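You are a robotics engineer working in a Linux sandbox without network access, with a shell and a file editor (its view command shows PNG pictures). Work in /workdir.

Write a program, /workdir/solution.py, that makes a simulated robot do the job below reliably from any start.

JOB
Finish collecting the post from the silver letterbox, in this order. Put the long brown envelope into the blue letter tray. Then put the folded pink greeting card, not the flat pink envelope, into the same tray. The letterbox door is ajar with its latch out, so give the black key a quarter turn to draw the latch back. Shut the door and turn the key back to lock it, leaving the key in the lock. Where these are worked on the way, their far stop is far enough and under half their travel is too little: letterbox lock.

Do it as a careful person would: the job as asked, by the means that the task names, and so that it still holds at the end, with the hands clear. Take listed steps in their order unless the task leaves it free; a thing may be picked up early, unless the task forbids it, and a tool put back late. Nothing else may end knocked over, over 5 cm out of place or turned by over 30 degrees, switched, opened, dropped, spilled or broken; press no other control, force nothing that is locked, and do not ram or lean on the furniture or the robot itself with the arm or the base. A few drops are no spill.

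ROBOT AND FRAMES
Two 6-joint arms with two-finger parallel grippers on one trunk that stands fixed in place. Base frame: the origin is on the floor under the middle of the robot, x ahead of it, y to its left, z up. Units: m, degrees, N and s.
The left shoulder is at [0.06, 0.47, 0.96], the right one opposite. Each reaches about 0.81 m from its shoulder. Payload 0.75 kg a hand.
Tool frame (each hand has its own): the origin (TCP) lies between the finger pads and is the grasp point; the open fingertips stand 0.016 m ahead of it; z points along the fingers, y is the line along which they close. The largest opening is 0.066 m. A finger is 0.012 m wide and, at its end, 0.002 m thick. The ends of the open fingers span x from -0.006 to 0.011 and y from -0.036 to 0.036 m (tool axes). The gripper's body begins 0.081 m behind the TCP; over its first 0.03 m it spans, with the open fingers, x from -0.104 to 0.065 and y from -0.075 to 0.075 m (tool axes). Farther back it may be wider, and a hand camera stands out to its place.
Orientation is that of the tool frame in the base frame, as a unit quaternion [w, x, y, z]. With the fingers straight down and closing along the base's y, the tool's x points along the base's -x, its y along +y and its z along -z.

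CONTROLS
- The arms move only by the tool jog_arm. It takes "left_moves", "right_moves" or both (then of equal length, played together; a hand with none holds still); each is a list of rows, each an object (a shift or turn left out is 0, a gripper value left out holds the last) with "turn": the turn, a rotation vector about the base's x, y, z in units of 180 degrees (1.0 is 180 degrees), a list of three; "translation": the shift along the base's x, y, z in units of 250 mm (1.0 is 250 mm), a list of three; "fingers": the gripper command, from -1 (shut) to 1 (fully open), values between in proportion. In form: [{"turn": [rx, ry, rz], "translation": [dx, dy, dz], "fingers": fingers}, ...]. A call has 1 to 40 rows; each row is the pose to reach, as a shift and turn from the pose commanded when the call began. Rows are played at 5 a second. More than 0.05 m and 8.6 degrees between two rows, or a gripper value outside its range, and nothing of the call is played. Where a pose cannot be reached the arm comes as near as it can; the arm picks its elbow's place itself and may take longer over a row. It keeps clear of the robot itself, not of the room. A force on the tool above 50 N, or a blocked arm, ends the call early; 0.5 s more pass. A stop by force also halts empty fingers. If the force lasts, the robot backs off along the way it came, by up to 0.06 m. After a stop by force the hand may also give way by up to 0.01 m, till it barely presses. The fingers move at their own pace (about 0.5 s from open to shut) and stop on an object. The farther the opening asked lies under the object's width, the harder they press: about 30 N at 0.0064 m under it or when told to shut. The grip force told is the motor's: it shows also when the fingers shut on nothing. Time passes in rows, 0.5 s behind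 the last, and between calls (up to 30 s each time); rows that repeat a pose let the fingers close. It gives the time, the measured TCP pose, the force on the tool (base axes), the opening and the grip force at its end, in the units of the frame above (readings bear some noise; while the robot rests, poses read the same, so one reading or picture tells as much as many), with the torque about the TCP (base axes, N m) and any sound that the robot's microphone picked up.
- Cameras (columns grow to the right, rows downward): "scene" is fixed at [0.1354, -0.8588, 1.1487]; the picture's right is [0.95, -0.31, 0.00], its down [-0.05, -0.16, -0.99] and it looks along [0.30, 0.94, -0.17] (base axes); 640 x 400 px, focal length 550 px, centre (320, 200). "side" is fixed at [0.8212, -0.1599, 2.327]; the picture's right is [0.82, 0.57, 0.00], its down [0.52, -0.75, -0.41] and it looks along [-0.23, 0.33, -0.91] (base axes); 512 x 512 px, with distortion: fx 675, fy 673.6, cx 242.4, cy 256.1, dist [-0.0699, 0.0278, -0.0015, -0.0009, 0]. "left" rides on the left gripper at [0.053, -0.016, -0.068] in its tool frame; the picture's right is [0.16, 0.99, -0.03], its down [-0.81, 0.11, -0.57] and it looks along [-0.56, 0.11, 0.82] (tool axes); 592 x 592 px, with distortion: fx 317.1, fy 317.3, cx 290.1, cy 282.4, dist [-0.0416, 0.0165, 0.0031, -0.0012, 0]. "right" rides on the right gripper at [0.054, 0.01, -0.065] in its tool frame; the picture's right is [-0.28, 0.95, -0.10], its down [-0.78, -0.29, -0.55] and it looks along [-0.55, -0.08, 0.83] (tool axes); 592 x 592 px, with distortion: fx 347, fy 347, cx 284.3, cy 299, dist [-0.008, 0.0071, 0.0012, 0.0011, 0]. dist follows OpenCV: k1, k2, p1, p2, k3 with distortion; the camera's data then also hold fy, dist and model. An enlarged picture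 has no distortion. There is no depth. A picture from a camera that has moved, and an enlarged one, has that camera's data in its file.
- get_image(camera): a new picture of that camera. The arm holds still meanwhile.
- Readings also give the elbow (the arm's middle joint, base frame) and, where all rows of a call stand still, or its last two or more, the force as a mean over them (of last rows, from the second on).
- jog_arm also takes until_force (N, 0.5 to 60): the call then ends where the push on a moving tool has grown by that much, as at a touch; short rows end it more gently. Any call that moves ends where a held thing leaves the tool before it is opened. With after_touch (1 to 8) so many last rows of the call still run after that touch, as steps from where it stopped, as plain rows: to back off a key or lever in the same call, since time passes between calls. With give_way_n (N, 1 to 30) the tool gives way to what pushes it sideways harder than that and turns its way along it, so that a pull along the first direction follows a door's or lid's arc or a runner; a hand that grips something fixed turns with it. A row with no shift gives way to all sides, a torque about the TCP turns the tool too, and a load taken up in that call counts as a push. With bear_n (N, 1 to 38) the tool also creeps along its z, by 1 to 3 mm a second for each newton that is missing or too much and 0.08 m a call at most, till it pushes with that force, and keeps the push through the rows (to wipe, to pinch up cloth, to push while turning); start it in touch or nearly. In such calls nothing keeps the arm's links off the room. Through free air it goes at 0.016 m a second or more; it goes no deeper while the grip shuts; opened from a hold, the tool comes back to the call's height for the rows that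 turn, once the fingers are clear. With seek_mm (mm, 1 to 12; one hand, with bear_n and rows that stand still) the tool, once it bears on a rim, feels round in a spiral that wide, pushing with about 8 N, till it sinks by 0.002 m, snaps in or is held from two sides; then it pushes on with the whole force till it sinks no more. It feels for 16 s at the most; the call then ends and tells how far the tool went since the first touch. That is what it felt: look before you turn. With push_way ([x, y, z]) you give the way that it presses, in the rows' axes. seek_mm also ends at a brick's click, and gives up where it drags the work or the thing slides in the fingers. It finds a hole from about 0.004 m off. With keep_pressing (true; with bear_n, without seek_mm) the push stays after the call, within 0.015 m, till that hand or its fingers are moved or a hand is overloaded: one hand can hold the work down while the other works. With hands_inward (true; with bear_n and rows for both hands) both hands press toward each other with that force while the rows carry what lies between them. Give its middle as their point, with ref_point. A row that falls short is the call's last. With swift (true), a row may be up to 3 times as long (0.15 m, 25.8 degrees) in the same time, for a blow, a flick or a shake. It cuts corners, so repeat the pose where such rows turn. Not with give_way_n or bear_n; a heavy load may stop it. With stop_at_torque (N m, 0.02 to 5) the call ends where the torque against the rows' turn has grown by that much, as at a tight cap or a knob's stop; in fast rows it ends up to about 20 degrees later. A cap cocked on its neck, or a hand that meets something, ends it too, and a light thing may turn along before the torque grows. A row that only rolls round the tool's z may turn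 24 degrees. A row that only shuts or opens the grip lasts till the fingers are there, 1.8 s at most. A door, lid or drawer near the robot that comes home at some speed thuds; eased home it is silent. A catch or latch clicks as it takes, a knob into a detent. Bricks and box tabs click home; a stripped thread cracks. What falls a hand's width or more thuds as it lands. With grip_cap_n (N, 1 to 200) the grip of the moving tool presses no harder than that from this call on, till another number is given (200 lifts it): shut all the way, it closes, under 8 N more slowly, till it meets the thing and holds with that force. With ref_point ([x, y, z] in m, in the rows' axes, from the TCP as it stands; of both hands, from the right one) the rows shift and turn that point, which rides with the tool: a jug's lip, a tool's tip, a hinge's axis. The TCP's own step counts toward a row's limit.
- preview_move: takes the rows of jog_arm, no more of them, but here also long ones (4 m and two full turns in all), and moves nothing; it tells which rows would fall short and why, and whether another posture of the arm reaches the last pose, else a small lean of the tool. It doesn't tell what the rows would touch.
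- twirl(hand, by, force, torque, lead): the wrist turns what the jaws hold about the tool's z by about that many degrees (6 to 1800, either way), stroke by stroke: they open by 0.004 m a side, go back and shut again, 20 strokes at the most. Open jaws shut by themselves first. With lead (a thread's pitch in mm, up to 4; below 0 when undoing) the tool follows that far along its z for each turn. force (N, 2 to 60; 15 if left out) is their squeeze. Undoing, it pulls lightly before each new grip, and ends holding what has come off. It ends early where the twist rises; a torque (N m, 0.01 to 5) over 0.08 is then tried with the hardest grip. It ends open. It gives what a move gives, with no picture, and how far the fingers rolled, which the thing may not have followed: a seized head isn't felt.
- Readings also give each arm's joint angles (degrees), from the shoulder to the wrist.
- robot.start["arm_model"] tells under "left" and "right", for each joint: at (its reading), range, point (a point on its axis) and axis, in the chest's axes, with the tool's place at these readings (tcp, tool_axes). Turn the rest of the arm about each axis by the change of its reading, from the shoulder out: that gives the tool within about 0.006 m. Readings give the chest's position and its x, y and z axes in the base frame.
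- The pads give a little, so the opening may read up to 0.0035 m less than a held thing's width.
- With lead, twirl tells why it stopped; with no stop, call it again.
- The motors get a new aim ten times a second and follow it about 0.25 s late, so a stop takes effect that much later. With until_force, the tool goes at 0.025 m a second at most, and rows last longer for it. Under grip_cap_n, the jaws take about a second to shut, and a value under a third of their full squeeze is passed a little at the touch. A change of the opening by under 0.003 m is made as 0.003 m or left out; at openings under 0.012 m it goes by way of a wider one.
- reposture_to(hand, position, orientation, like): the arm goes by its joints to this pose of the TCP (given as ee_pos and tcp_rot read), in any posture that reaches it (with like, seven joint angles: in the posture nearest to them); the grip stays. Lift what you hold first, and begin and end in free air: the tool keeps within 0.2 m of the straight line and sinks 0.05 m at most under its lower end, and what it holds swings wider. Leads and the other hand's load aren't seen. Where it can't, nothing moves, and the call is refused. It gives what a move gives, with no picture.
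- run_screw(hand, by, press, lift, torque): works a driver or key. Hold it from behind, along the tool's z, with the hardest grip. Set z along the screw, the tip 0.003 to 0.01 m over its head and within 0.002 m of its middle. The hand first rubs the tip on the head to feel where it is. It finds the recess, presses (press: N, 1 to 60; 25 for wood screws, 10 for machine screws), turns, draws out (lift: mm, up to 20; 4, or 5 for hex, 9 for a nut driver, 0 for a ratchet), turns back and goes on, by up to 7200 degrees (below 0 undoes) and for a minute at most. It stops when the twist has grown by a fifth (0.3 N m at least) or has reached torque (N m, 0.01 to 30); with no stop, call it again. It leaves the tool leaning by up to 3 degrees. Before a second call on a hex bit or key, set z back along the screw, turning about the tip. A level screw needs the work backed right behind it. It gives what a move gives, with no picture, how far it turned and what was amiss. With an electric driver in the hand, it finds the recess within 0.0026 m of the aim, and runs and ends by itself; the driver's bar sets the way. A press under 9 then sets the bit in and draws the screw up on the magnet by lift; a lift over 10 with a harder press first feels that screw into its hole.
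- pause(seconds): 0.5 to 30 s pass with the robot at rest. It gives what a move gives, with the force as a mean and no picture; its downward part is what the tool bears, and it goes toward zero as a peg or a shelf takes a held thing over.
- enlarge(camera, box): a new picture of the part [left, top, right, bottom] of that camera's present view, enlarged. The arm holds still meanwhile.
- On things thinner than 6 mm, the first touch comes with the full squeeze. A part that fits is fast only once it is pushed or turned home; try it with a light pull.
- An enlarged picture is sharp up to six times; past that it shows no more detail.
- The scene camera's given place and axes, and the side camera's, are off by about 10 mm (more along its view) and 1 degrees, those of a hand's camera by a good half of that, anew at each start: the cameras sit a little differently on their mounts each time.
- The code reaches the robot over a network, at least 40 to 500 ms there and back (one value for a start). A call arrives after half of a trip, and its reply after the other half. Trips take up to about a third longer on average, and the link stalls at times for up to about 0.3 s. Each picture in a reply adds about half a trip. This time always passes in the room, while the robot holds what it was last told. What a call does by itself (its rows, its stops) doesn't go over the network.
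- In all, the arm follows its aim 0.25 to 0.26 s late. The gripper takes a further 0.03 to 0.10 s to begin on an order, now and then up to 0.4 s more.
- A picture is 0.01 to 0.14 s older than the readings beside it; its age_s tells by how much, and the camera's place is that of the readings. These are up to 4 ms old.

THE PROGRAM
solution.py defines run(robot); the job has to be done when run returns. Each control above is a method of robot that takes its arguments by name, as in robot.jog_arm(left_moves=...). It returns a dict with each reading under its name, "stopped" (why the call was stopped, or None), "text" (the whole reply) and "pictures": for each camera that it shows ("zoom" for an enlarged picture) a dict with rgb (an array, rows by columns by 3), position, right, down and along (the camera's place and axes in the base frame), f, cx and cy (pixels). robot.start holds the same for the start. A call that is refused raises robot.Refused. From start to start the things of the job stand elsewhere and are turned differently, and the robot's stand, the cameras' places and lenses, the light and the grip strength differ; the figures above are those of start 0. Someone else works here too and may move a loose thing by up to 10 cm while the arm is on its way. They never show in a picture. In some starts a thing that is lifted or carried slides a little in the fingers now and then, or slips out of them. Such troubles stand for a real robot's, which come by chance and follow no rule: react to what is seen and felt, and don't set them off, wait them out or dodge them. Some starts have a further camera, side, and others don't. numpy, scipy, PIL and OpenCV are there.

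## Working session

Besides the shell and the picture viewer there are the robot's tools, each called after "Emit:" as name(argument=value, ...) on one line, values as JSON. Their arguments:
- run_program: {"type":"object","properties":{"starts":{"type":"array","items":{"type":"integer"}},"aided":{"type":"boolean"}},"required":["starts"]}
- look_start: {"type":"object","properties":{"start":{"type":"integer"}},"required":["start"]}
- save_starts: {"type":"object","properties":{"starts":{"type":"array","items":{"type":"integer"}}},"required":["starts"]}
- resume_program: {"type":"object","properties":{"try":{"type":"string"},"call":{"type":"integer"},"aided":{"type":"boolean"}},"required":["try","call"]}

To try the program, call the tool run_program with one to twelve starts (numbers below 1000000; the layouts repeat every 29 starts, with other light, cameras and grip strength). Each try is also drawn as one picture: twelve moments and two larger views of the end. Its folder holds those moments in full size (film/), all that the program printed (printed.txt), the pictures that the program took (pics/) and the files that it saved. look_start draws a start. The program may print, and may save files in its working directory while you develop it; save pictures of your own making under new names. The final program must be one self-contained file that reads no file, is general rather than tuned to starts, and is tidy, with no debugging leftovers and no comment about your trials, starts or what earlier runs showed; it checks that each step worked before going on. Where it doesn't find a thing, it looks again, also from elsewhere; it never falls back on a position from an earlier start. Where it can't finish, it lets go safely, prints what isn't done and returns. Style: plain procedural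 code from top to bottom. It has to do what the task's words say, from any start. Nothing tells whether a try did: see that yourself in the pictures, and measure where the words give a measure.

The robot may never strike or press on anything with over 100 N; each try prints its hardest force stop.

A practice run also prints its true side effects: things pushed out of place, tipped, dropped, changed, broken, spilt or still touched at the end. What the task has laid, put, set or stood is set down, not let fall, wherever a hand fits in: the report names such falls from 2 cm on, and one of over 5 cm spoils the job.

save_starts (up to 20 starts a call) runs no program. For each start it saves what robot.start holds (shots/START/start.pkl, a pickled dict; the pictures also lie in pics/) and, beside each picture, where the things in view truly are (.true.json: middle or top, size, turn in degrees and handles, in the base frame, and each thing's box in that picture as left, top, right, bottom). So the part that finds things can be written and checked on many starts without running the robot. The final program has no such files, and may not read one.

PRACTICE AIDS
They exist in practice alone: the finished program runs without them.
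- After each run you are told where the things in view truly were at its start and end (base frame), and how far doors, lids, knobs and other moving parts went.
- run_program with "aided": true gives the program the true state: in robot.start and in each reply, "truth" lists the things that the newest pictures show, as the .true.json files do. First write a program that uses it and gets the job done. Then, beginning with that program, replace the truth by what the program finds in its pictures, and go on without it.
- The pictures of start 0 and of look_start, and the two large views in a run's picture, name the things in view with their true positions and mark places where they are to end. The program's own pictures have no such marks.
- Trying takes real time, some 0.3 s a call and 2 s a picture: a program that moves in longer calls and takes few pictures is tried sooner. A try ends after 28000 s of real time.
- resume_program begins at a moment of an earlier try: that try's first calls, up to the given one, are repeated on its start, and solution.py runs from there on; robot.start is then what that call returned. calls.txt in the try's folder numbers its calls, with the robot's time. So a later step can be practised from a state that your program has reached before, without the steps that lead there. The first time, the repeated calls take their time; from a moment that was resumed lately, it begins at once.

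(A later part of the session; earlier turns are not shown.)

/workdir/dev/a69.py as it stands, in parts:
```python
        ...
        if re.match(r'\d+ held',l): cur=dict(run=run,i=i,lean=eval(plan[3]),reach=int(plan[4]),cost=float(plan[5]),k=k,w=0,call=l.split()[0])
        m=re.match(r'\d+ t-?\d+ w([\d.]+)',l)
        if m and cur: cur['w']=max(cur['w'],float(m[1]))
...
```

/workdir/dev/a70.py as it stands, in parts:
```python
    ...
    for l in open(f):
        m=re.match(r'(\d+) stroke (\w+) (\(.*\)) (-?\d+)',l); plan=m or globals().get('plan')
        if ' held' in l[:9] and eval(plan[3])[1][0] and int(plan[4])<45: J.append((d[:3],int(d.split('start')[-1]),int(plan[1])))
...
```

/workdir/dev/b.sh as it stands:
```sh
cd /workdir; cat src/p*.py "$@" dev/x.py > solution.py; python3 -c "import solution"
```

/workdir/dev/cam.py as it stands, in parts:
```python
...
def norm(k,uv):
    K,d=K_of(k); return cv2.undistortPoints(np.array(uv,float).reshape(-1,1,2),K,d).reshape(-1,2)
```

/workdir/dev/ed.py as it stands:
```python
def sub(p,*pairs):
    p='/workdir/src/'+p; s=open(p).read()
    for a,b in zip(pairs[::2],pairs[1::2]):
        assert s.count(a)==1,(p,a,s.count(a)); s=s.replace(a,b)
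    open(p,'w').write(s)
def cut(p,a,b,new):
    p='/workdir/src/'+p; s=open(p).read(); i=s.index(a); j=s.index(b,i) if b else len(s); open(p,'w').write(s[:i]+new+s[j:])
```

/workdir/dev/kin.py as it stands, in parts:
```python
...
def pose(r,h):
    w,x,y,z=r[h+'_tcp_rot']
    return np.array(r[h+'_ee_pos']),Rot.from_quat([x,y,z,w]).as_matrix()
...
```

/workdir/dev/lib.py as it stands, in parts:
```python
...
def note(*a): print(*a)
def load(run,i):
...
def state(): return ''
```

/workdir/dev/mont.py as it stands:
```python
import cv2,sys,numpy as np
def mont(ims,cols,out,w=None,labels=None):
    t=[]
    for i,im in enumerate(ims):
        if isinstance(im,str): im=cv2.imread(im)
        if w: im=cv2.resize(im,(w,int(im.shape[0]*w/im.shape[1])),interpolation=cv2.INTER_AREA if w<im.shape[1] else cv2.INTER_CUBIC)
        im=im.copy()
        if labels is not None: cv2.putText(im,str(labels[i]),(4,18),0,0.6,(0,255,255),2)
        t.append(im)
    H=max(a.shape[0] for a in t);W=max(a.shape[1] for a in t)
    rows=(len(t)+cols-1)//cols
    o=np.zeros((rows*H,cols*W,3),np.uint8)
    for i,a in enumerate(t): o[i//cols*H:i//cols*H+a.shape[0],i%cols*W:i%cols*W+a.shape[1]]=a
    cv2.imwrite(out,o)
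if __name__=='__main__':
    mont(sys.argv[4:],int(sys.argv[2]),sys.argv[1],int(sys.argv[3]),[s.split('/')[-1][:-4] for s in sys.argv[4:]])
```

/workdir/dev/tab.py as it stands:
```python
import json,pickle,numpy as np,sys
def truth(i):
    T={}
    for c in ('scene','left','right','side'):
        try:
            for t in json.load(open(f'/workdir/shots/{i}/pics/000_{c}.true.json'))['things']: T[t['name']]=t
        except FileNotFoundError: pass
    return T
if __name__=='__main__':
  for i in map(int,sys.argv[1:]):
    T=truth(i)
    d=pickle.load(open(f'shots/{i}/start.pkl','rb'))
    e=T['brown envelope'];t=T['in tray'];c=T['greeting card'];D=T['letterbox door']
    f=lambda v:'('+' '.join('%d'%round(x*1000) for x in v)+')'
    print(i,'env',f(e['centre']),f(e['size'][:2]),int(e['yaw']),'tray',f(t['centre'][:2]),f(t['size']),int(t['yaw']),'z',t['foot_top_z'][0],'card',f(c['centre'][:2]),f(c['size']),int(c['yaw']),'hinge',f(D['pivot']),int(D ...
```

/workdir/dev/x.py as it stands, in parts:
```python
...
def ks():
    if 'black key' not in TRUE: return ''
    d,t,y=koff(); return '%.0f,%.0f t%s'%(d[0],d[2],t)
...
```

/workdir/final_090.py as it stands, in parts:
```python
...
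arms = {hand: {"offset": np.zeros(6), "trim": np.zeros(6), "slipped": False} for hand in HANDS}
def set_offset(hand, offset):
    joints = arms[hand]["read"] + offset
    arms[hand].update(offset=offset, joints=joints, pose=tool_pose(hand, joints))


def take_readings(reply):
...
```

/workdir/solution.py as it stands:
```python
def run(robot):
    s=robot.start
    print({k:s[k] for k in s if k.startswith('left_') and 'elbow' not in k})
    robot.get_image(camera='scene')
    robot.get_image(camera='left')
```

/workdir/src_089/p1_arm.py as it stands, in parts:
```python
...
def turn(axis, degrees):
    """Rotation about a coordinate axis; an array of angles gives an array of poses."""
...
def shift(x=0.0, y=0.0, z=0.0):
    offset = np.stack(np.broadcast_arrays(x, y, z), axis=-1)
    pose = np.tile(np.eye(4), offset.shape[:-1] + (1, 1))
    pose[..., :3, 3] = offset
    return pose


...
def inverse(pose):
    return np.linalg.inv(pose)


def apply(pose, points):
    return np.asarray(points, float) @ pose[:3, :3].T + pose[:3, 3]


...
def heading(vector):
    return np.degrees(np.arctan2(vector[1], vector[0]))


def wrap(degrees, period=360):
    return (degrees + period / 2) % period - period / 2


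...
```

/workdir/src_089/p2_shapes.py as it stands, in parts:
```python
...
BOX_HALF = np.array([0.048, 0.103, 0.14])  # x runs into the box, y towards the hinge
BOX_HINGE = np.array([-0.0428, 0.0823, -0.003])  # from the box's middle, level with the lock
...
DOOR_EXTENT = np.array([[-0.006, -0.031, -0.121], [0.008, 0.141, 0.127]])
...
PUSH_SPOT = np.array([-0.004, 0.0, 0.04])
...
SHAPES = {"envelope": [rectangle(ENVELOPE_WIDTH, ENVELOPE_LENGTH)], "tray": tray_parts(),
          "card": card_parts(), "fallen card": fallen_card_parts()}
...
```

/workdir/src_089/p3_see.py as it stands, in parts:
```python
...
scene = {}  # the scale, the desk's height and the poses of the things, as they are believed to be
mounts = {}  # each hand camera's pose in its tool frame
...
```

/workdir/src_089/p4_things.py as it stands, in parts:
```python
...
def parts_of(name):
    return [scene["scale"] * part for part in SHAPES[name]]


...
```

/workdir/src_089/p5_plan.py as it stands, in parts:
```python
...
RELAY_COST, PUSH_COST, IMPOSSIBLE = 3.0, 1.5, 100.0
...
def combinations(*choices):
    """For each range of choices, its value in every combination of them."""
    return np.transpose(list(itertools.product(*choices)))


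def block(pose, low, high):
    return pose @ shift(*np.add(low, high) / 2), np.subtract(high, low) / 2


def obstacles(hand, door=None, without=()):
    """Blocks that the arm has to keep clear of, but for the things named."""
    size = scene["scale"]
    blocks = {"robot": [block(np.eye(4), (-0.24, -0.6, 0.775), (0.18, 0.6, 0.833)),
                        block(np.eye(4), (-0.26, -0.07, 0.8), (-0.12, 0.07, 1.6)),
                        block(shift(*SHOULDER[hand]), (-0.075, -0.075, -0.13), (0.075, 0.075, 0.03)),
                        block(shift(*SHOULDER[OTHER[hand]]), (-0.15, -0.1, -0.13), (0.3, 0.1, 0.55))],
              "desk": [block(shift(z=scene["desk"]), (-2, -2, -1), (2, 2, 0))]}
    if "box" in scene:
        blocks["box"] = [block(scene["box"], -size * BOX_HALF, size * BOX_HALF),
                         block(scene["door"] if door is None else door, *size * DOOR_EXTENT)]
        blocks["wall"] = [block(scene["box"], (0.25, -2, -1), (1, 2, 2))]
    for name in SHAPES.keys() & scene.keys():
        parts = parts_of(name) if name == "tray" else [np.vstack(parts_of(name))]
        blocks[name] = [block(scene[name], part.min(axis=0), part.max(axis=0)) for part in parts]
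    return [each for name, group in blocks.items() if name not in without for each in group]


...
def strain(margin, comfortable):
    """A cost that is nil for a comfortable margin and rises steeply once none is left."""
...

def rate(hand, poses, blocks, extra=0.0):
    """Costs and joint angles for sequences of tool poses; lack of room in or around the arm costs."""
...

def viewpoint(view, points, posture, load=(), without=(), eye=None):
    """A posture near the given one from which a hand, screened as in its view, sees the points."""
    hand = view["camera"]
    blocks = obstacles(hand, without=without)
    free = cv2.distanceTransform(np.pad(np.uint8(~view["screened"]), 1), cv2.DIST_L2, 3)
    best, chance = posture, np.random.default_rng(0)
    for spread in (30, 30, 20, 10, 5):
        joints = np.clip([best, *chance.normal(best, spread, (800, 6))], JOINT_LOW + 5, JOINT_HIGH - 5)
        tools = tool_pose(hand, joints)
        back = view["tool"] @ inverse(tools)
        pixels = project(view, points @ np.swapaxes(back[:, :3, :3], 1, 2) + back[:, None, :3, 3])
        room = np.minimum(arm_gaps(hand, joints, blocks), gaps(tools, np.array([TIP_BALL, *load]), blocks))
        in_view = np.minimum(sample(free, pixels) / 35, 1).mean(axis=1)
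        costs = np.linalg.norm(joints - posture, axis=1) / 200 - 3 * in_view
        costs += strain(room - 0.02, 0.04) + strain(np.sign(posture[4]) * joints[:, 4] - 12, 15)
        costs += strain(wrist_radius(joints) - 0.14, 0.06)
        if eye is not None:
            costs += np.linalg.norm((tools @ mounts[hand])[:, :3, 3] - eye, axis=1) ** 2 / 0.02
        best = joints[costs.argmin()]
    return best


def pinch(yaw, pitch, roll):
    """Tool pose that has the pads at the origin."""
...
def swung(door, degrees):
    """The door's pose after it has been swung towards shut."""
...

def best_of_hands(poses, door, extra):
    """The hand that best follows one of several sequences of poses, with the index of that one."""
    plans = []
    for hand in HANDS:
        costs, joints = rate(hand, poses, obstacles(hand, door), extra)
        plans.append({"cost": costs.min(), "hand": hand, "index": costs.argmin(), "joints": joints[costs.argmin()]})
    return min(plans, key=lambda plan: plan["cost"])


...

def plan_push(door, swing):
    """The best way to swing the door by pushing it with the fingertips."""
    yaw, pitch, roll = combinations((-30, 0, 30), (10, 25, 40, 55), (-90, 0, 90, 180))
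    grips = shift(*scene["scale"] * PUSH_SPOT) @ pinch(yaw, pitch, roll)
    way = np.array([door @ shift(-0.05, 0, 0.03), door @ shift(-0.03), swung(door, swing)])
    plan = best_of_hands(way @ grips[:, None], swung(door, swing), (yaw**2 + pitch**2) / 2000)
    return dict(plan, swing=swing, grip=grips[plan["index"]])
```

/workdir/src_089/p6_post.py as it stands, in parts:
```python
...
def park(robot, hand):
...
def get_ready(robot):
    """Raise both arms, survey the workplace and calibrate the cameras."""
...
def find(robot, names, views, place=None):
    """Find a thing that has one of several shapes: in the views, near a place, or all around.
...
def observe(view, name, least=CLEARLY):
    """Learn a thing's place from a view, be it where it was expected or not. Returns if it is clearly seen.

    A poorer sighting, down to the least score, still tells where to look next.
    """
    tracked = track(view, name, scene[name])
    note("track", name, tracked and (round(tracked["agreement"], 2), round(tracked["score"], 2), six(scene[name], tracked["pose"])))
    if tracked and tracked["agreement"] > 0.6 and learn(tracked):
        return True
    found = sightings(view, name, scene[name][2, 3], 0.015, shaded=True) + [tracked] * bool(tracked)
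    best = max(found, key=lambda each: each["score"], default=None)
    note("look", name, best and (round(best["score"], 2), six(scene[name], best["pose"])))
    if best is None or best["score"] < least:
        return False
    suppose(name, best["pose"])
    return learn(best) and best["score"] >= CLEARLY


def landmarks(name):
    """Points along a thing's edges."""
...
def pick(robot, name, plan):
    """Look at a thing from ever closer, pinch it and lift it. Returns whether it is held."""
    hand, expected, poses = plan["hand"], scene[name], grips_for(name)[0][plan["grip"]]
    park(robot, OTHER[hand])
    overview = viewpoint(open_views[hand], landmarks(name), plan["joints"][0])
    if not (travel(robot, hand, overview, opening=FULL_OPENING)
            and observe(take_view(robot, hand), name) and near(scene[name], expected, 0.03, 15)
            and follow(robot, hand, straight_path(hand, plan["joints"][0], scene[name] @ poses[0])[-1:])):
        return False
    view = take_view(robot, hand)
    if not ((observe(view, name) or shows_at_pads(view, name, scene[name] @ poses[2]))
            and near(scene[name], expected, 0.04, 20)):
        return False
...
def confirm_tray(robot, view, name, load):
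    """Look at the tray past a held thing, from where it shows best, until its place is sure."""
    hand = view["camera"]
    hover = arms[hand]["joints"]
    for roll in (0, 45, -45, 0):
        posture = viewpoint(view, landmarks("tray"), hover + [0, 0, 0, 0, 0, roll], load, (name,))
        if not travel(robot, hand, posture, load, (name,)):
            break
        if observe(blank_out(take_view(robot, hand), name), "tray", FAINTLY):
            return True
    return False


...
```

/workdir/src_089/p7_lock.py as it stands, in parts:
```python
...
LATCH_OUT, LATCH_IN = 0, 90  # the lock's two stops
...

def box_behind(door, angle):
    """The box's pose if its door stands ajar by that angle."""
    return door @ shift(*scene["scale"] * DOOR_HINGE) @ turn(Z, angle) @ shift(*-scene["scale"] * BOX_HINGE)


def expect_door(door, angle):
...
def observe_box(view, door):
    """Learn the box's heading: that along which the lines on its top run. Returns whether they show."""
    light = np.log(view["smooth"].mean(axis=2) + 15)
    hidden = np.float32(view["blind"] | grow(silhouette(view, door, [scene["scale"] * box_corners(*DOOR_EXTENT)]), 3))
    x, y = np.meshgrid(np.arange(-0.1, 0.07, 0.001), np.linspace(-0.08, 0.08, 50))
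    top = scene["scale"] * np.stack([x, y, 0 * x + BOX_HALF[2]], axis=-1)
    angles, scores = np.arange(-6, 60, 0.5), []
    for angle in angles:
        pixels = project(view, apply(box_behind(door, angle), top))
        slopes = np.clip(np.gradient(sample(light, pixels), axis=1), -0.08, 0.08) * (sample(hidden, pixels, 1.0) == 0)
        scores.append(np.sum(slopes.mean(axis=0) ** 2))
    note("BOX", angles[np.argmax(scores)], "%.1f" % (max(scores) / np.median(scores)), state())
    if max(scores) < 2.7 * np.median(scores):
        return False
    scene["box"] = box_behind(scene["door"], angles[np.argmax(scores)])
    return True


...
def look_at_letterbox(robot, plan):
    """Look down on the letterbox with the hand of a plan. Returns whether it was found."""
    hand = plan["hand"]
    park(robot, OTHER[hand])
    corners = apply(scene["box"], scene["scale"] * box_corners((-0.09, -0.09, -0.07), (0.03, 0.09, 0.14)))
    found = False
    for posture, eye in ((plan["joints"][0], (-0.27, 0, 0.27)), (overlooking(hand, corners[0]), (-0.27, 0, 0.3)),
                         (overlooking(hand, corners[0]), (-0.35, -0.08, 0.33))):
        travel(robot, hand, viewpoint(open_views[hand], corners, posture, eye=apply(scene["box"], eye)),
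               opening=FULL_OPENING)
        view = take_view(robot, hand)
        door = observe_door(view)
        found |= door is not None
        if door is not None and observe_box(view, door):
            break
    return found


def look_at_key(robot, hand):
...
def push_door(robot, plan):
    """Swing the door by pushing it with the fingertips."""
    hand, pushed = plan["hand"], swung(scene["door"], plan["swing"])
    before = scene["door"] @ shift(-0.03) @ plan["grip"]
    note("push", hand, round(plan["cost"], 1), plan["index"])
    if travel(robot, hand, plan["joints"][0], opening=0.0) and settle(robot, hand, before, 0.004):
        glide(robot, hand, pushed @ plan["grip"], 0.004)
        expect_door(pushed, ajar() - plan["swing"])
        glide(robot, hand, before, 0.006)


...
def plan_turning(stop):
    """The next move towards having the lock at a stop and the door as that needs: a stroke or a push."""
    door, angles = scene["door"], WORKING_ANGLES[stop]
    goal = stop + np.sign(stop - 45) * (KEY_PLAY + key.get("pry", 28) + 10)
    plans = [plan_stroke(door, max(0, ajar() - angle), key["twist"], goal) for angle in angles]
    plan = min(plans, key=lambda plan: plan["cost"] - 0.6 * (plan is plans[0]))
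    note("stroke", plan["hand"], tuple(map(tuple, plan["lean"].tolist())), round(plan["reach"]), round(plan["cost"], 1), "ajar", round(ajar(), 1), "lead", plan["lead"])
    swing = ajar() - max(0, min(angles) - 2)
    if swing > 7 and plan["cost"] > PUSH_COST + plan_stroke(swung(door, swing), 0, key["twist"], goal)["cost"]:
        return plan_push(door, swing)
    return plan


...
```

```bash
cd /workdir && cp final_090.py solution.py; sed -n '1,308p' src/p1_arm.py | grep -v '^$' | sed -n '14,270p'; cat src/p9_run.py; grep -n 'BOX_\|DOOR_\|PUSH_SPOT\|KEY_BOW' src/p2_shapes.py src/p4_things.py | head -14
```

```text
# ---------------------------------------------------------------- frames
X, Y, Z = 0, 1, 2
def turn(axis, degrees):
    """Rotation about a coordinate axis; an array of angles gives an array of poses."""
    angle = np.radians(degrees)
    pose = np.tile(np.eye(4), np.shape(angle) + (1, 1))
    i, j = (axis + 1) % 3, (axis + 2) % 3
    pose[..., i, i] = pose[..., j, j] = np.cos(angle)
    pose[..., j, i] = np.sin(angle)
    pose[..., i, j] = -pose[..., j, i]
    return pose
def shift(x=0.0, y=0.0, z=0.0):
    offset = np.stack(np.broadcast_arrays(x, y, z), axis=-1)
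    pose = np.tile(np.eye(4), offset.shape[:-1] + (1, 1))
    pose[..., :3, 3] = offset
    return pose
def nudge(six):
    """Pose from a shift and a rotation vector in radians."""
    pose = np.eye(4)
    pose[:3, :3] = cv2.Rodrigues(np.array(six[3:], float))[0]
    pose[:3, 3] = six[:3]
    return pose
def inverse(pose):
    return np.linalg.inv(pose)
def apply(pose, points):
    return np.asarray(points, float) @ pose[:3, :3].T + pose[:3, 3]
def ring(radius, step=30):
    return radius * turn(Z, range(0, 360, step))[:, :3, 0]
def heading(vector):
    return np.degrees(np.arctan2(vector[1], vector[0]))
def wrap(degrees, period=360):
    return (degrees + period / 2) % period - period / 2
def difference(start, end):
    """Shift and rotation vector, in base axes, that lead from one pose to another."""
    rotation = Rotation.from_matrix(end[:3, :3] @ start[:3, :3].T)
    return end[:3, 3] - start[:3, 3], rotation.as_rotvec(degrees=True)
def between(start, end, step=0.015):
    """Poses along the straight way from start (left out) to end."""
    move, spin = difference(start, end)
    count = int(max(np.linalg.norm(move) / step, np.linalg.norm(spin) / 6)) + 1
    poses = np.tile(start, (count, 1, 1))
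    part = np.arange(1, count + 1)[:, None] / count
    poses[:, :3, :3] = Rotation.from_rotvec(part * spin, degrees=True).as_matrix() @ start[:3, :3]
    poses[:, :3, 3] += part * move
    return poses
def pointing(yaw, pitch, roll):
    """Tool orientation: fingers heading yaw, dipped by pitch; at roll 0 the camera hangs below."""
    return turn(Z, yaw) @ turn(Y, 90 + np.asarray(pitch)) @ turn(Z, roll)
# ---------------------------------------------------------------- kinematics
HANDS = ("left", "right")
OTHER = {"left": "right", "right": "left"}
SHOULDER = {"left": np.array([0.06, 0.47, 0.96]), "right": np.array([0.06, -0.47, 0.96])}
JOINT_SIGN = {"left": np.array([-1, 1, 1, -1, 1, -1]), "right": np.ones(6)}
UPPER_ARM, FOREARM, WRIST_TO_TCP, ELBOW_OFFSET = 0.3059, 0.3, 0.1997, 11.23
JOINT_LOW = np.array([-170, -75, 22, -171, -102, -171])
JOINT_HIGH = np.array([170, 69, 165, 171, 123, 171])
FULL_OPENING, FULL_SQUEEZE, GENTLE_SQUEEZE = 0.066, 200, 11
PADS = np.array([0.0025, 0, 0.013])  # where the fingers pinch, in the tool frame
def link_poses(hand, joints):
    """Frames of upper arm (at the shoulder), forearm (at the elbow) and tool; z runs along each."""
    q = np.moveaxis(np.asarray(joints, float), -1, 0)
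    upper = shift(*SHOULDER[hand]) @ turn(Z, q[0]) @ turn(Y, q[1] + ELBOW_OFFSET)
    fore = upper @ shift(z=UPPER_ARM) @ turn(Y, q[2] - ELBOW_OFFSET)
    wrist = fore @ shift(z=FOREARM) @ turn(Z, q[3]) @ turn(Y, q[4]) @ turn(Z, q[5])
    return upper, fore, wrist @ shift(z=WRIST_TO_TCP)
def tool_pose(hand, joints):
    return link_poses(hand, joints)[2]
def wrist_radius(joints):
    """How far the wrist is out from the waist's axis; near that axis the waist won't keep still."""
    shoulder, elbow = np.radians(joints[..., 1]), np.radians(joints[..., 2])
    return UPPER_ARM * np.sin(shoulder + np.radians(ELBOW_OFFSET)) + FOREARM * np.sin(shoulder + elbow)
def joints_for(hand, poses, bend):
    """Joint angles for tool poses, with the wrist bent the way of bend (+1 or -1)."""
    wrist = poses[..., :3, 3] - WRIST_TO_TCP * poses[..., :3, 2] - SHOULDER[hand]
    x, y, z = np.moveaxis(wrist, -1, 0)
    cosine = (x * x + y * y + z * z - UPPER_ARM**2 - FOREARM**2) / (2 * UPPER_ARM * FOREARM)
    elbow = np.arccos(np.clip(cosine, -1, 0.985))
    lean = np.arctan2(np.hypot(x, y), z)
    lean = lean - np.arctan2(FOREARM * np.sin(elbow), UPPER_ARM + FOREARM * np.cos(elbow))
    waist, lean, elbow = np.degrees([np.arctan2(y, x), lean, elbow])
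    m = turn(Y, -lean - elbow) @ turn(Z, -waist) @ poses
    angles = np.degrees([np.arctan2(bend * m[..., 1, 2], bend * m[..., 0, 2]),
                         bend * np.arccos(np.clip(m[..., 2, 2], -1, 1)),
                         np.arctan2(bend * m[..., 2, 1], -bend * m[..., 2, 0])])
    return np.stack([waist, lean - ELBOW_OFFSET, elbow + ELBOW_OFFSET, *angles], axis=-1)
# ---------------------------------------------------------------- moving
# Each arm's true joint angles are those that it reads plus an offset, which the cameras measure.
arms = {hand: {"offset": np.zeros(6), "trim": np.zeros(6), "slipped": False} for hand in HANDS}
def set_offset(hand, offset):
    joints = arms[hand]["read"] + offset
    arms[hand].update(offset=offset, joints=joints, pose=tool_pose(hand, joints))
def take_readings(reply):
    for hand in HANDS:
        w, x, y, z = reply[hand + "_tcp_rot"]
        pose = shift(*reply[hand + "_ee_pos"])
        pose[:3, :3] = Rotation.from_quat([x, y, z, w]).as_matrix()
        joints = np.delete(reply[hand + "_joint angles"], 2) * JOINT_SIGN[hand]
        finer = joints_for(hand, pose, 1 if joints[4] > 0 else -1)
        arms[hand].update(opening=reply[hand + "_grip_width"],
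                          read=finer if np.abs(finer - joints).max() < 0.7 else joints)
        set_offset(hand, arms[hand]["offset"])
def command_for(hand, joints, way):
    """The command that brings the soft joints to these angles, moving each the given way."""
    load = 0.4 + 4.0 * np.sin(np.radians(joints[1] + joints[2]))
    load += 6.6 * np.sin(np.radians(joints[1] + ELBOW_OFFSET))
    sag = np.array([0, 0.17 + 0.159 * load, 0.3, 0, 0.17, 0])
    friction = np.array([0.14, 0.44 + 0.089 * abs(load), 0.42, 0.15, 0.27, 0.1])
    return joints - arms[hand]["offset"] - arms[hand]["trim"] - sag + way * friction
def reposture(robot, hand, command):
    """Go to a command by the joints. Returns whether the arm did."""
    pose = tool_pose(hand, command)
    x, y, z, w = Rotation.from_matrix(pose[:3, :3]).as_quat()
    try:
        reply = robot.reposture_to(hand=hand, position=pose[:3, 3].tolist(), orientation=[w, x, y, z],
                                   like=np.insert(command * JOINT_SIGN[hand], 2, 0).tolist())
    except robot.Refused:
        return False
    take_readings(reply)
    arms[hand]["aim"] = arms[hand]["read"] if reply["stopped"] else command
    return not reply["stopped"]
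def reset_aim(robot, hand):
    """Command the pose that the arm rests in, so that later rows count from a known pose."""
    arms[hand]["aim"] = arms[hand]["read"]
    reposture(robot, hand, command_for(hand, arms[hand]["joints"], 0))
def subdivide(hand, start, end, step, angle):
    """Joint angles from start (left out) to end, so close that the tool moves by step and angle."""
    probe = tool_pose(hand, np.linspace(start, end, 9))
    moves = np.linalg.norm(np.diff(probe[:, :3, 3], axis=0), axis=1)
    traces = np.einsum("nij,nij->n", probe[1:, :3, :3], probe[:-1, :3, :3])
    spins = np.degrees(np.arccos(np.clip((traces - 1) / 2, -1, 1)))
    count = max(8 * moves.max() / step, 8 * spins.max() / angle, np.abs(end - start).max() / angle)
    return list(np.linspace(start, end, int(count) + 2)[1:])
def play(robot, hand, commands, opening, **options):
    """Send joint commands as tool rows. Returns whether all of them were played."""
    arm = arms[hand]
    for first in range(0, len(commands), 40):
        chunk, rows = commands[first:first + 40], []
        for pose in tool_pose(hand, chunk):
            move, spin = difference(tool_pose(hand, arm["aim"]), pose)
            rows.append({"translation": (move / 0.25).tolist(), "turn": (spin / 180).tolist()})
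            if opening is not None:
                rows[-1]["fingers"] = float(2 * opening / FULL_OPENING - 1)
        try:
            reply = robot.jog_arm(**{hand + "_moves": rows}, **options)
        except robot.Refused:
            reset_aim(robot, hand)
            return False
        take_readings(reply)
        arm.update(aim=chunk[-1], slipped="left the tool" in str(reply["stopped"]))
        if reply["stopped"] or "out of reach" in reply["text"] or np.abs(arm["read"] - arm["aim"]).max() > 12:
            note("ASTRAY", arm["joints"], arm["aim"], [l[-75:] for l in reply["text"].split("\n") if "out of reach" in l])
            reset_aim(robot, hand)
            return False
    return True
def aimed_by_wrist(hand, joints, pose):
    """The joint angles with the wrist turned so that the pads come nearest to their place in a pose."""
    wrist = apply(tool_pose(hand, joints), [0, 0, -WRIST_TO_TCP])
    arm = pose[:3, :3] @ (PADS + [0, 0, WRIST_TO_TCP])
    wanted = apply(pose, PADS) - wrist
    aimed = nudge([*wrist, *np.cross(arm, wanted) / (arm @ wanted)])
    aimed[:3, :3] = aimed[:3, :3] @ pose[:3, :3]
    return joints + wrap(joints_for(hand, aimed @ shift(z=WRIST_TO_TCP), np.sign(joints[4])) - joints)
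def within_range(hand, joints):
    """The nearest joint angles that the arm has; the wrist makes up for shoulder and elbow."""
    offset = arms[hand]["offset"]
    nearest = np.clip(joints, JOINT_LOW - 2 + offset, JOINT_HIGH + 0.3 + offset)
    return nearest if np.allclose(nearest[:3], joints[:3]) else aimed_by_wrist(hand, nearest, tool_pose(hand, joints))
def with_wrist_flips(start, path):
    """Add corners so that the other joints rest while the wrist bends through straight."""
    corners = [start]
    for corner in path:
        last = corners[-1]
        if last[4] * corner[4] < 0:
            straight = last + (corner - last) * last[4] / (last[4] - corner[4])
            corners += [straight + [0, 0, 0, 0, np.clip(end[4], -18, 18), 0] for end in (last, corner)]
        corners.append(corner)
    return corners[1:]
def follow(robot, hand, path, step=0.035, opening=None, swift=False):
    """Move through joint angles. Returns whether the move ran to its end."""
    arm = arms[hand]
    previous = resting = arm["joints"]
    commands, way = [arm["aim"]], np.zeros(6)
    for corner in with_wrist_flips(previous, [within_range(hand, joints) for joints in path]):
        for previous in subdivide(hand, previous, corner, step, min(7.5, 3 + 200 * step)):
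            moving = np.abs(previous - resting) > 0.1
            way = np.where(moving, np.sign(previous - resting), way)
            resting = np.where(moving, previous, resting)
            commands += subdivide(hand, commands[-1], command_for(hand, previous, way), 0.048, 8.3)
    return play(robot, hand, commands[:0:-3 if swift else -1][::-1], opening, swift=swift)
def straight_path(hand, joints, poses, step=0.015):
    """Joint angles that lead the tool from a posture straight through the poses."""
    way = [tool_pose(hand, joints)]
    for pose in np.reshape(poses, (-1, 4, 4)):
        way.extend(between(way[-1], pose, step))
    path = joints_for(hand, np.array(way[1:]), np.sign(joints[4]))
    return np.unwrap(np.vstack([joints, path]), period=360, axis=0)[1:]
def glide(robot, hand, poses, step=0.015, opening=None):
    return follow(robot, hand, straight_path(hand, arms[hand]["joints"], poses, step), 1.2 * step, opening)
def pads_miss(hand, pose):
    """How far the pads lie beside and short of their place in the given pose."""
    miss = apply(inverse(arms[hand]["pose"]) @ pose, PADS) - PADS
    return np.hypot(*miss[:2]), miss[2]
def settle(robot, hand, pose, tolerance=0.002):
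    """Go to a pose in free air and correct until the readings agree with it."""
    arm = arms[hand]
    for _ in range(8):
        beside, short = pads_miss(hand, pose)
        turned = np.linalg.norm(difference(arm["pose"], pose)[1])
        note("~%.0f/%.0f" % (beside * 1000, short * 1000))
        if beside > 0.008 or abs(short) > 1.5 * tolerance or turned > 5:
            goal = within_range(hand, straight_path(hand, arm["joints"], pose)[-1])
            if not glide(robot, hand, pose):
                return False
            arm["trim"] = np.clip(arm["trim"] + 0.3 * np.clip(arm["joints"] - goal, -1, 1), -1.5, 1.5)
        elif beside > tolerance:
            follow(robot, hand, [aimed_by_wrist(hand, arm["joints"], pose)])
        else:
            break
    return np.hypot(*pads_miss(hand, pose)) < 0.005
def set_opening(robot, hand, opening, squeeze=FULL_SQUEEZE):
    play(robot, hand, [command_for(hand, arms[hand]["joints"], 0)] * 3, opening, grip_cap_n=squeeze)


# ---------------------------------------------------------------- the job

def do_job(robot):
    """Work through the steps in their order. Returns what isn't done, or None."""
    get_ready(robot)
    if not find(robot, ["envelope"], survey):
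        return "the brown envelope wasn't found, so nothing was begun"
    place_letterbox()
    if not (find(robot, ["card"], survey) and find(robot, ["tray"], survey)):
        return "the card or the tray wasn't found, so nothing was begun"
    place_letterbox()  # anew, as card and tray have sharpened the scale
    note("survey", round(scene["scale"], 3), round(scene["desk"], 3))
    if not put_in_tray(robot, ["envelope"]):
        return "the envelope and the card aren't in the tray, and the letterbox isn't locked"
    if not put_in_tray(robot, ["card", "fallen card"]):
        return "the card isn't in the tray, and the letterbox isn't locked"
    if not lock_letterbox(robot):
        return "the letterbox isn't seen to be shut and locked with its key in"
    return None


def run(robot):
    undone = do_job(robot)
    for hand in HANDS:
        park(robot, hand)
    note("END", undone, state(), ks())
    if undone:
        print("Not done:", undone)
src/p2_shapes.py:9:BOX_HALF = np.array([0.048, 0.103, 0.14])  # x runs into the box, y towards the hinge
src/p2_shapes.py:10:BOX_HINGE = np.array([-0.0428, 0.0823, -0.003])  # from the box's middle, level with the lock
src/p2_shapes.py:11:BOX_UNDER_ENVELOPE, AJAR = np.array([-0.0095, -0.028, -0.14]), 25  # first guesses for the search
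src/p2_shapes.py:17:DOOR_HINGE = np.array([0.002, 0.1388, 0.0])
src/p2_shapes.py:18:DOOR_EXTENT = np.array([[-0.006, -0.031, -0.121], [0.008, 0.141, 0.127]])
src/p2_shapes.py:19:KEY_BOW, BOW_RADIUS, BOW_THICKNESS = np.array([-0.015, 0.0, 0.0]), 0.0112, 0.005
src/p2_shapes.py:20:PUSH_SPOT = np.array([-0.004, 0.0, 0.04])
src/p2_shapes.py:24:DOOR_PRINT = """
src/p2_shapes.py:129:LEVELS = {"envelope": 2 * BOX_HALF[2], "door": BOX_HALF[2] + BOX_HINGE[2]}  # the others stand on the desk
```

```bash
cd /workdir && sed -n '/^def parts_of/,/^$/p;/^def track/,/^def [a-z]/p' src/p4_things.py src/p2_shapes.py src/p3_see.py | head -40; cat > dev/a76.py <<'E'
# card agreement against slant
from lib import *
import re
R=[]
for f in sorted(glob.glob('/workdir/runs/0[6-9]*_start*/log.pkl')):
    L=pickle.load(open(f,'rb')); last=None; n=0
    for e in L:
        if e['kind']=='get_image': last=e
        if e['kind']=='note' and e['text'].startswith('pick '): n=0
        if e['kind']=='note' and e['text'].startswith('track card') and 'card' in last['scene']:
            m=re.match(r'track card \(+([\d.]+)',e['text']); a=float(m[1]) if m else 0
            scene.update(last['scene']); p=list(last['pictures'].values())[0]
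            ray=apply(inverse(scene['card']),p['position'])-np.vstack(parts_of('card')).mean(0); ray/=np.linalg.norm(ray)
            N=np.array([np.cross(*np.diff(q[:3],axis=0)) for q in parts_of('card')]); N/=np.linalg.norm(N,axis=1)[:,None]
            R.append((n,np.abs(N@ray).max(),a)); n+=1
R=np.array(R)
for n in (0,1):
  for lo,hi in zip([0,.1,.15,.2,.3,.4,.5],[.1,.15,.2,.3,.4,.5,1]):
    a=R[(R[:,0]==n)&(R[:,1]>=lo)&(R[:,1]<hi),2]
    if len(a): print(n,lo,len(a),' '.join('%.2f'%v for v in np.percentile(a,[0,10,50])))
E
cd dev && python3 a76.py
```

```text
def parts_of(name):
    return [scene["scale"] * part for part in SHAPES[name]]

def track(view, name, pose):
    """The sighting of a thing close to where it is expected, or None."""
    mask = colour_mask(view, name, shaded=True)
    labels = cv2.connectedComponents(mask)[1]
    mask = mask * np.isin(labels, labels[grow(silhouette(view, pose, parts_of(name)), 10)])
    edges = [edge for _, edge in patches(view, mask)]
    if not edges:
        return None
    seeds = [shift(*offset) @ pose for offset in 0.02 * np.vstack([np.zeros(3), np.eye(3), -np.eye(3)])]
    return fit_shape(view, name, np.vstack(edges), seeds, (pose[:3, 3], 0.025), (0.08, 0.06))


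def consensus(found):
0 0 43 0.00 0.56 0.82
0 0.1 36 0.00 0.15 0.90
0 0.15 11 0.00 0.88 0.93
0 0.2 32 0.78 0.84 0.94
0 0.3 9 0.00 0.63 0.94
0 0.4 7 0.85 0.87 0.97
0 0.5 11 0.87 0.89 0.97
1 0 52 0.66 0.75 0.91
1 0.1 27 0.71 0.77 0.94
1 0.15 3 0.76 0.79 0.91
1 0.2 26 0.76 0.86 0.95
1 0.3 13 0.83 0.88 0.97
1 0.4 5 0.94 0.96 0.99
1 0.5 10 0.86 0.90 0.98
```

```bash
cd /workdir && cp -r src src_090 && ls dev/e*.py | tr '\n' ' '; cat dev/ed.py; grep -n "def true_world" -A14 dev/lib.py; ls -d runs/*6073* runs/*6126*; sed -n '/^def suppose/,/^def [a-z]/p' src/p*.py; grep -n '^survey\|^open_views\|^scene\|^mounts\|^belief\|^casts' src/*; grep -n '"box"' src/p5_plan.py src/p6_post.py | grep -v 'scene\["box"\]'
```

```text
dev/e1.py dev/e10.py dev/e11.py dev/e12.py dev/e13.py dev/e14.py dev/e15.py dev/e16.py dev/e17.py dev/e17b.py dev/e18.py dev/e19.py dev/e2.py dev/e20.py dev/e21.py dev/e22.py dev/e23.py dev/e24.py dev/e25.py dev/e26.py dev/e27.py dev/e28.py dev/e3.py dev/e4.py dev/e5.py dev/e6.py dev/e7.py dev/e8.py dev/e9.py dev/ed.py dev/ends.py dev/exp.py def sub(p,*pairs):
    p='/workdir/src/'+p; s=open(p).read()
    for a,b in zip(pairs[::2],pairs[1::2]):
        assert s.count(a)==1,(p,a,s.count(a)); s=s.replace(a,b)
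    open(p,'w').write(s)
def cut(p,a,b,new):
    p='/workdir/src/'+p; s=open(p).read(); i=s.index(a); j=s.index(b,i) if b else len(s); open(p,'w').write(s[:i]+new+s[j:])
14:def true_world(i):
15-    T=truth(i%29); s=T['in tray']['size'][1]/0.3305; W={}
16-    door=true_door(T); byaw=heading(door[:3,0])+25
17-    e=T['brown envelope']; W['envelope']=shift(*e['centre'])@turn(Z,byaw+wrap(e['yaw']+90-byaw,180))
18-    desk=T['in tray']['centre'][2]-T['in tray']['size'][2]/2
19-    t=T['in tray']; W['tray']=shift(*t['centre'][:2],desk)@turn(Z,t['yaw']-90)
20-    c=T['greeting card']; W['card']=shift(*c['centre'][:2],desk)@turn(Z,c['yaw'])@shift(-0.0036*s,-0.0139*s)@turn(Z,15.5)
21-    W['door']=door
22-    return W,s,desk
23-def survey_views(i,run='014'):
24-    S=pickle.load(open(f'/workdir/runs/{run}_start{i}/survey.pkl','rb')); V=[]
25-    for h in HANDS: mounts[h]=np.eye(4)
26-    take_readings(S['start'])
27-    for h in HANDS: V.append(make_view(S['start']['pictures'][h],h))
28-    for c,p,a in S['views']:
runs/078_start6073
runs/079_start6073
runs/080_start6073
runs/083_start6126
runs/084_start6126
def suppose(name, pose):
    """Forget where a thing was: it is now somewhere near pose."""
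    slot, values, covariance = SLOT[name], belief["mean"].copy(), belief["covariance"]
    values[slot] = *pose[:2, 3], LEVELS.get(name, 0), heading(pose[:, 0])
    covariance[slot, :] = covariance[:, slot] = 0
    covariance[slot, slot] = np.diag(PLACE_DOUBT) ** 2
    scene[name] = pose
    believe(values)


def learn(sighting):
src/p3_see.py:14:belief = {"covariance": np.diag(np.concatenate(list(DOUBTS.values())) ** 2)}
src/p3_see.py:15:belief["mean"] = np.pad([1.03, 0.71], (0, len(belief["covariance"]) - 2))  # scale and desk height first
src/p3_see.py:16:scene = {}  # the scale, the desk's height and the poses of the things, as they are believed to be
src/p3_see.py:17:mounts = {}  # each hand camera's pose in its tool frame
src/p3_see.py:18:casts = {}  # the colour in which each camera shows white
src/p3_see.py:19:survey = []  # the first views of the whole workplace
src/p3_see.py:20:open_views = {}  # a view from each hand with its fingers wide open
src/p5_plan.py:42:    if "box" in scene:
```

```bash
cd /workdir/dev && python3 - <<'E'
from ed import *
sub('p2_shapes.py','PUSH_SPOT = np.array([-0.004, 0.0, 0.04])','''PUSH_SPOT = np.array([-0.004, 0.0, 0.04])
LOW_SPOTS = np.array([(-0.004, -0.008, -0.08), (-0.004, 0.12, -0.08)])  # under the lock, and by the hinge''')
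sub('p3_see.py','open_views = {}  # a view from each hand with its fingers wide open\n','''open_views = {}  # a view from each hand with its fingers wide open
poor_eyes = {name: [] for name in SHAPES}  # the places from which a camera failed to see each thing clearly
''')
sub('p5_plan.py','''        blocks["box"] = [block(scene["box"], -size * BOX_HALF, size * BOX_HALF),
                         block(scene["door"] if door is None else door, *size * DOOR_EXTENT)]
''','''        blocks["box"] = [block(scene["box"], -size * BOX_HALF, size * BOX_HALF)]
        blocks["door"] = [block(scene["door"] if door is None else door, *size * DOOR_EXTENT)]
''',
'''def viewpoint(view, points, posture, load=(), without=(), eye=None):
    """A posture near the given one from which a hand, screened as in its view, sees the points."""
''','''def awkwardness(name, eyes):
    """Costs for seeing a thing from these places: edge on, or from where it has been seen poorly."""
    rays = apply(inverse(scene[name]), eyes) - np.vstack(parts_of(name)).mean(axis=0)
    normals = np.array([np.cross(*np.diff(part[:3], axis=0)) for part in parts_of(name)])
    slants = np.abs(rays @ normals.T) / np.outer(np.linalg.norm(rays, axis=1), np.linalg.norm(normals, axis=1))
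    repeats = sum(strain(np.linalg.norm(eyes - eye, axis=1), 0.12) for eye in poor_eyes[name])
    return strain(slants.max(axis=1), 0.4) + repeats


def viewpoint(view, points, posture, load=(), without=(), eye=None, name=None):
    """A posture near the given one from which a hand, screened as in its view, sees the points.

    Its camera is to be near the eye, or where the named thing shows well.
    """
''',
'''        if eye is not None:
            costs += np.linalg.norm((tools @ mounts[hand])[:, :3, 3] - eye, axis=1) ** 2 / 0.02
''','''        eyes = (tools @ mounts[hand])[:, :3, 3]
        costs += awkwardness(name, eyes) if name else np.linalg.norm(eyes - eye, axis=1) ** 2 / 0.02
''',
'def best_of_hands(poses, door, extra):','def best_of_hands(poses, door, extra, without=()):',
'rate(hand, poses, obstacles(hand, door), extra)','rate(hand, poses, obstacles(hand, door, without), extra)')
cut('p5_plan.py','def plan_push(door, swing):',None,'''def plan_push(spot, pushed, swing):
    """The best way to push a spot on the door with the fingertips until the door has the pushed pose."""
    yaw, pitch, roll = combinations((-30, 0, 30), (10, 25, 40, 55), (-90, 0, 90, 180))
    grips = shift(*scene["scale"] * spot) @ pinch(yaw, pitch, roll)
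    way = np.array([scene["door"] @ shift(-0.05, 0, 0.03), scene["door"] @ shift(-0.03), pushed])
    plan = best_of_hands(way @ grips[:, None], pushed, (yaw**2 + pitch**2) / 2000, ("box",))
    return dict(plan, pushed=pushed, swing=swing, grip=grips[plan["index"]])
''')
sub('p6_post.py','landmarks(name), plan["joints"][0])','landmarks(name), plan["joints"][0], name=name)',
'hover + [0, 0, 0, 0, 0, roll], load, (name,))','hover + [0, 0, 0, 0, 0, roll], load, (name,), name="tray")',
'''    if best is None or best["score"] < least:
        return False
''','''    if best is None or best["score"] < least:
        poor_eyes[name].append(view["pose"][:3, 3])
        return False
''')
sub('p7_lock.py','''    """Swing the door by pushing it with the fingertips."""
    hand, pushed = plan["hand"], swung(scene["door"], plan["swing"])
''','''    """Push the door with the fingertips."""
    hand, pushed = plan["hand"], plan["pushed"]
''','return plan_push(door, swing)','return plan_push(PUSH_SPOT, swung(door, swing), swing)',
'''    scene["box"] = box_behind(scene["door"], angles[np.argmax(scores)])
''','''    scene["box"] = box_behind(scene["door"], angles[np.argmax(scores)])
''',
'''        if door is not None and observe_box(view, door):
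            break
    return found
''','''        if door is not None and observe_box(view, door):
            break
    scene.setdefault("box at first", scene["box"])
    return found
''',
'''def box_behind(door, angle):''','''def skew():
    return wrap(heading(scene["box"][:, 0]) - heading(scene["box at first"][:, 0]))


def box_behind(door, angle):''')
open('/workdir/src/p7_lock.py','a').write('''

def straighten_letterbox(robot):
    """If the key has turned the letterbox, push that back, low down so that it doesn't tip.

    Returns whether it stands about as it did.
    """
    for _ in range(3):
        if abs(skew()) < 17:
            break
        foot = scene["box"] @ shift(y=-np.sign(skew()) * scene["scale"] * BOX_HINGE[1])
        plan = plan_push(LOW_SPOTS[int(skew() > 0)], foot @ turn(Z, -skew()) @ inverse(foot) @ scene["door"], 0)
        note("skew", round(skew()))
        if plan["cost"] >= IMPOSSIBLE:
            break
        park(robot, OTHER[plan["hand"]])
        push_door(robot, plan)
        if not look_at_letterbox(robot, plan_turning(LATCH_OUT)):
            return False
    note("skew", round(skew()))
    return abs(skew()) < 27
''')
sub('p9_run.py','''locked with its key in"
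''','''locked with its key in"
    if not straighten_letterbox(robot):
        return "the letterbox has turned and isn't seen to be straight again"
''')
E
grep -n "def true_door" -A8 lib.py; sed -n '/^def believe/,/^def [a-z]/p' ../src/p3_see.py; cat e27.py | head -30; tail -3 ../runs/078_start6073/calls.txt ../runs/083_start6126/calls.txt
```

```text
8:def true_door(T):
9-    s=T['in tray']['size'][1]/0.3305; D=T['letterbox door']
10-    yaw=heading(np.array(D['pivot'])-D['handles'][0])-heading(DOOR_HINGE-KEY_BOW)
11-    return shift(*D['handles'][0])@turn(Z,yaw)@shift(*(-KEY_BOW*s))
12-def six(a,b):
13-    d=inverse(a)@b; return np.r_[d[:3,3]*1000,Rotation.from_matrix(d[:3,:3]).as_rotvec(degrees=True)]
14-def true_world(i):
15-    T=truth(i%29); s=T['in tray']['size'][1]/0.3305; W={}
16-    door=true_door(T); byaw=heading(door[:3,0])+25
def believe(values):
    belief["mean"] = values
    scene["scale"], scene["desk"] = values[SLOT["room"]]
    scene.update({name: place_of(name, values) for name in scene if name in SLOT})
    for hand in HANDS:
        set_offset(hand, values[SLOT[hand]])


def suppose(name, pose):
def run(robot):
    resume(robot); key['pry']+=9
    note('EXP',key,turn_key(robot,LATCH_OUT),ks())tail: option used in invalid context -- 3
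```

```bash
cd /workdir/dev && cat > e29.py <<'E'

def run(robot):
    get_ready(robot); find(robot,['tray'],survey)
    D=TRUE['letterbox door']
    yaw=heading(np.array(D['pivot'])-D['handles'][0])-heading(DOOR_HINGE-KEY_BOW)
    door=shift(*D['handles'][0])@turn(Z,yaw)@shift(*(-KEY_BOW*scene['scale']))
    expect_door(door,0); key['pry']=8
    scene['box at first']=turn(Z,HOME+90)
    look_at_letterbox(robot,plan_turning(LATCH_OUT))
    print(straighten_letterbox(robot),ks(),state())
    for hand in HANDS: park(robot,hand)
E
for r in 078_start6073 083_start6126; do tail -n 1 ../runs/$r/calls.txt; done; python3 -c "
from lib import *
for i in (6073,6126,6153): print(truth(i%29)['brown envelope']['yaw'])"; echo 'HOME=-85' > home.py; cd ..; sh dev/b.sh dev/e29.py dev/home.py
```

```text
171 372.6 s jog_arm
189 390.3 s jog_arm
-96.0
-85.0
-87.0
```

Emit:
resume_program(try="091_start6155", call=144, aided=true)

```text
start 6155: the program ran to its end; ended at 278 s after 0 calls; force stops 0; side effects: none; picture: runs/096_start6155/film.png
truly, at the start (base frame, m): brown envelope middle [0.617, 0.094, 0.929], turned -85.0 degrees; in tray middle [0.424, 0.383, 0.69], turned -68.0 degrees; greeting card middle [0.399, -0.038, 0.728], turned -110.0 degrees; letterbox lock middle [0.521, 0.008, 0.792], turned to 0.0 degrees (shut 0.0, open 90.0); letterbox door middle [0.536, 0.068, 0.787], turned to 25.0 degrees (shut 0.0, open 112.0); black key middle [0.51, 0.019, 0.791], turned -20.0 degrees; letterbox middle [0.611, 0.068, 0.795], turned -85.0 degrees
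truly, at the end (base frame, m): brown envelope middle [0.464, 0.4, 0.664], turned 20.0 degrees; in tray middle [0.424, 0.383, 0.69], turned -68.0 degrees; greeting card middle [0.468, 0.38, 0.691], turned 93.0 degrees; letterbox lock middle [0.596, 0.021, 0.792], turned to 0.2 degrees (shut 0.0, open 90.0); letterbox door middle [0.555, 0.067, 0.787], turned to 0.2 degrees (shut 0.0, open 112.0)
truly, parts that move: letterbox lock turns from 0 (shut) to 90 (open) degrees: 0 at the start, 0 to 90 on the way, 0.2 at the end; letterbox door turns from 0 (shut) to 112 (open) degrees: 25 at the start, -0 to 25 on the way, 0.2 at the end
Traceback (most recent call last):
  File "solution.py", line 1903, in run
    try: _run(Spy(robot))
         ~~~~^^^^^^^^^^^^
  File "solution.py", line 1857, in run
    get_ready(robot); find(robot,['tray'],survey)
    ~~~~~~~~~^^^^^^^
  File "solution.py", line 1294, in get_ready
    survey.append(make_view(robot.start["pictures"][hand], hand))
                            ~~~~~~~~~~~~~~~~~~~~~~~^^^^^^
KeyError: 'left'
```

```bash
cd /workdir && python3 - <<'E'
s=open('dev/e29.py').read()
s=s.replace("    get_ready(robot);","""    robot.start=dict(robot.start,pictures={c:robot.get_image(camera=c)['pictures'][c] for c in ('left','right','scene')})
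    get_ready(robot);""")
open('dev/e29.py','w').write(s)
E
sh dev/b.sh dev/e29.py dev/home.py
```

```text
(no output)
```

Emit:
resume_program(try="091_start6155", call=144, aided=true)

```text
start 6155: the program ran to its end; ended at 367 s after 34 calls; force stops 0; side effects: none; picture: runs/097_start6155/film.png
truly, at the start (base frame, m): brown envelope middle [0.617, 0.094, 0.929], turned -85.0 degrees; in tray middle [0.424, 0.383, 0.69], turned -68.0 degrees; greeting card middle [0.399, -0.038, 0.728], turned -110.0 degrees; letterbox lock middle [0.521, 0.008, 0.792], turned to 0.0 degrees (shut 0.0, open 90.0); letterbox door middle [0.536, 0.068, 0.787], turned to 25.0 degrees (shut 0.0, open 112.0); black key middle [0.51, 0.019, 0.791], turned -20.0 degrees; letterbox middle [0.611, 0.068, 0.795], turned -85.0 degrees
truly, at the end (base frame, m): brown envelope middle [0.464, 0.4, 0.664], turned 20.0 degrees; in tray middle [0.424, 0.383, 0.69], turned -68.0 degrees; greeting card middle [0.468, 0.38, 0.691], turned 93.0 degrees; letterbox lock middle [0.617, 0.052, 0.792], turned to 0.5 degrees (shut 0.0, open 90.0); letterbox door middle [0.598, 0.111, 0.787], turned to 0.0 degrees (shut 0.0, open 112.0)
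truly, parts that move: letterbox lock turns from 0 (shut) to 90 (open) degrees: 0 at the start, 0 to 0.5 on the way, 0.5 at the end; letterbox door turns from 0 (shut) to 112 (open) degrees: 25 at the start, 0 to 25 on the way, 0 at the end
True -2,-1 t2 L0.4 D0.0
```

```bash
cd /workdir && grep -v '~\|chi\|group\|stroke' runs/097_start6155/notes.txt | tail -20
```

```text
10 mount 0.97
17 mount 0.99
22 door 0.92 [11, 3, -2, -4, -1, 3]
22 BOX 0.0 9.5 L0.3 D0.2
22 skew 33
24 push left 4.7 27
32 door 0.91 [26, -7, -3, 0, 1, 7]
32 BOX 0.0 15.5 L0.4 D0.0
32 skew 7
```

```bash
cd /workdir && cp final_090.py solution.py; cat > dev/a77.py <<'E'
# per sub-stroke: door yaw increments against hand's cross error
from lib import *
import re
rows=[]
for f in sorted(glob.glob('/workdir/runs/0[6-9]*_start*/log.pkl')+glob.glob('/workdir/runs/1*_start*/log.pkl')):
    d=f.split('/')[-2]
    if d[:3]<'069' or d[:3] in('096','097'): continue
    L=pickle.load(open(f,'rb')); T={}; last=None; cur=None
    for e in L:
        if e['kind']!='note': T.update(e['truth']); last=e; continue
        t=e['text']; m=re.match(r'stroke (\w+) (\(.*\)) (-?\d+)',t)
        if m: plan=m
        if t.startswith('held') or re.match(r't-?\d+ w',t):
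            h=plan[1]; A=last['arms'][h]; a=np.array(T['letterbox lock']['axis']); a=a*np.sign(a@A['pose'][:3,2])
            take_readings(last['reply']); set_offset(h,A['offset']); P=arms[h]['pose']
            by=heading(a)+T['letterbox door']['now']
            if t.startswith('held'):
                a0=turn(Z,heading(a))[:3,0]; cur=dict(d=d,hand=h,lean=eval(plan[2]),lock=int(plan[3])<45,by=by,s=[]); rows.append(cur)
            R=turn(Z,heading(a0))[:3,:3].T@P[:3,:3]; z=R[:,2]
            cur['s'].append((last['key']['twist'],np.degrees(np.arcsin(R[0,1])),heading(z),-np.degrees(np.arcsin(z[2])),1000*last['reply'][h+'_grip_width'],by-cur['by'],arms[h]['read'][1]))
pickle.dump(rows,open('/workdir/tmp/rows.pkl','wb'))
import collections
G=collections.defaultdict(list)
for r in rows: G[r['lock'],r['hand'],r['lean'][0][0]].append(r['s'][-1][5])
for k in sorted(G): print(k,len(G[k]),np.percentile(G[k],[0,50,90,100]).round().tolist())
for r in rows:
    if r['lock'] and (abs(r['s'][-1][5])>5 or abs(r['lean'][0][0])>=12): print(r['d'].replace('_start',' '),r['hand'][0],str(r['lean']).replace(' ',''),' | '.join('t%.0f x%.0f w%.1f Y%.0f'%(s[0],s[1],s[4],s[5]) for s in r['s']))
E
cd dev; python3 a77.py
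```

```text
Traceback (most recent call last):
  File "/workdir/dev/a77.py", line 14, in <module>
    h=plan[1]; A=last['arms'][h]; a=np.array(T['letterbox lock']['axis']); a=a*np.sign(a@A['pose'][:3,2])
                                             ~^^^^^^^^^^^^^^^^^^
KeyError: 'letterbox lock'
```

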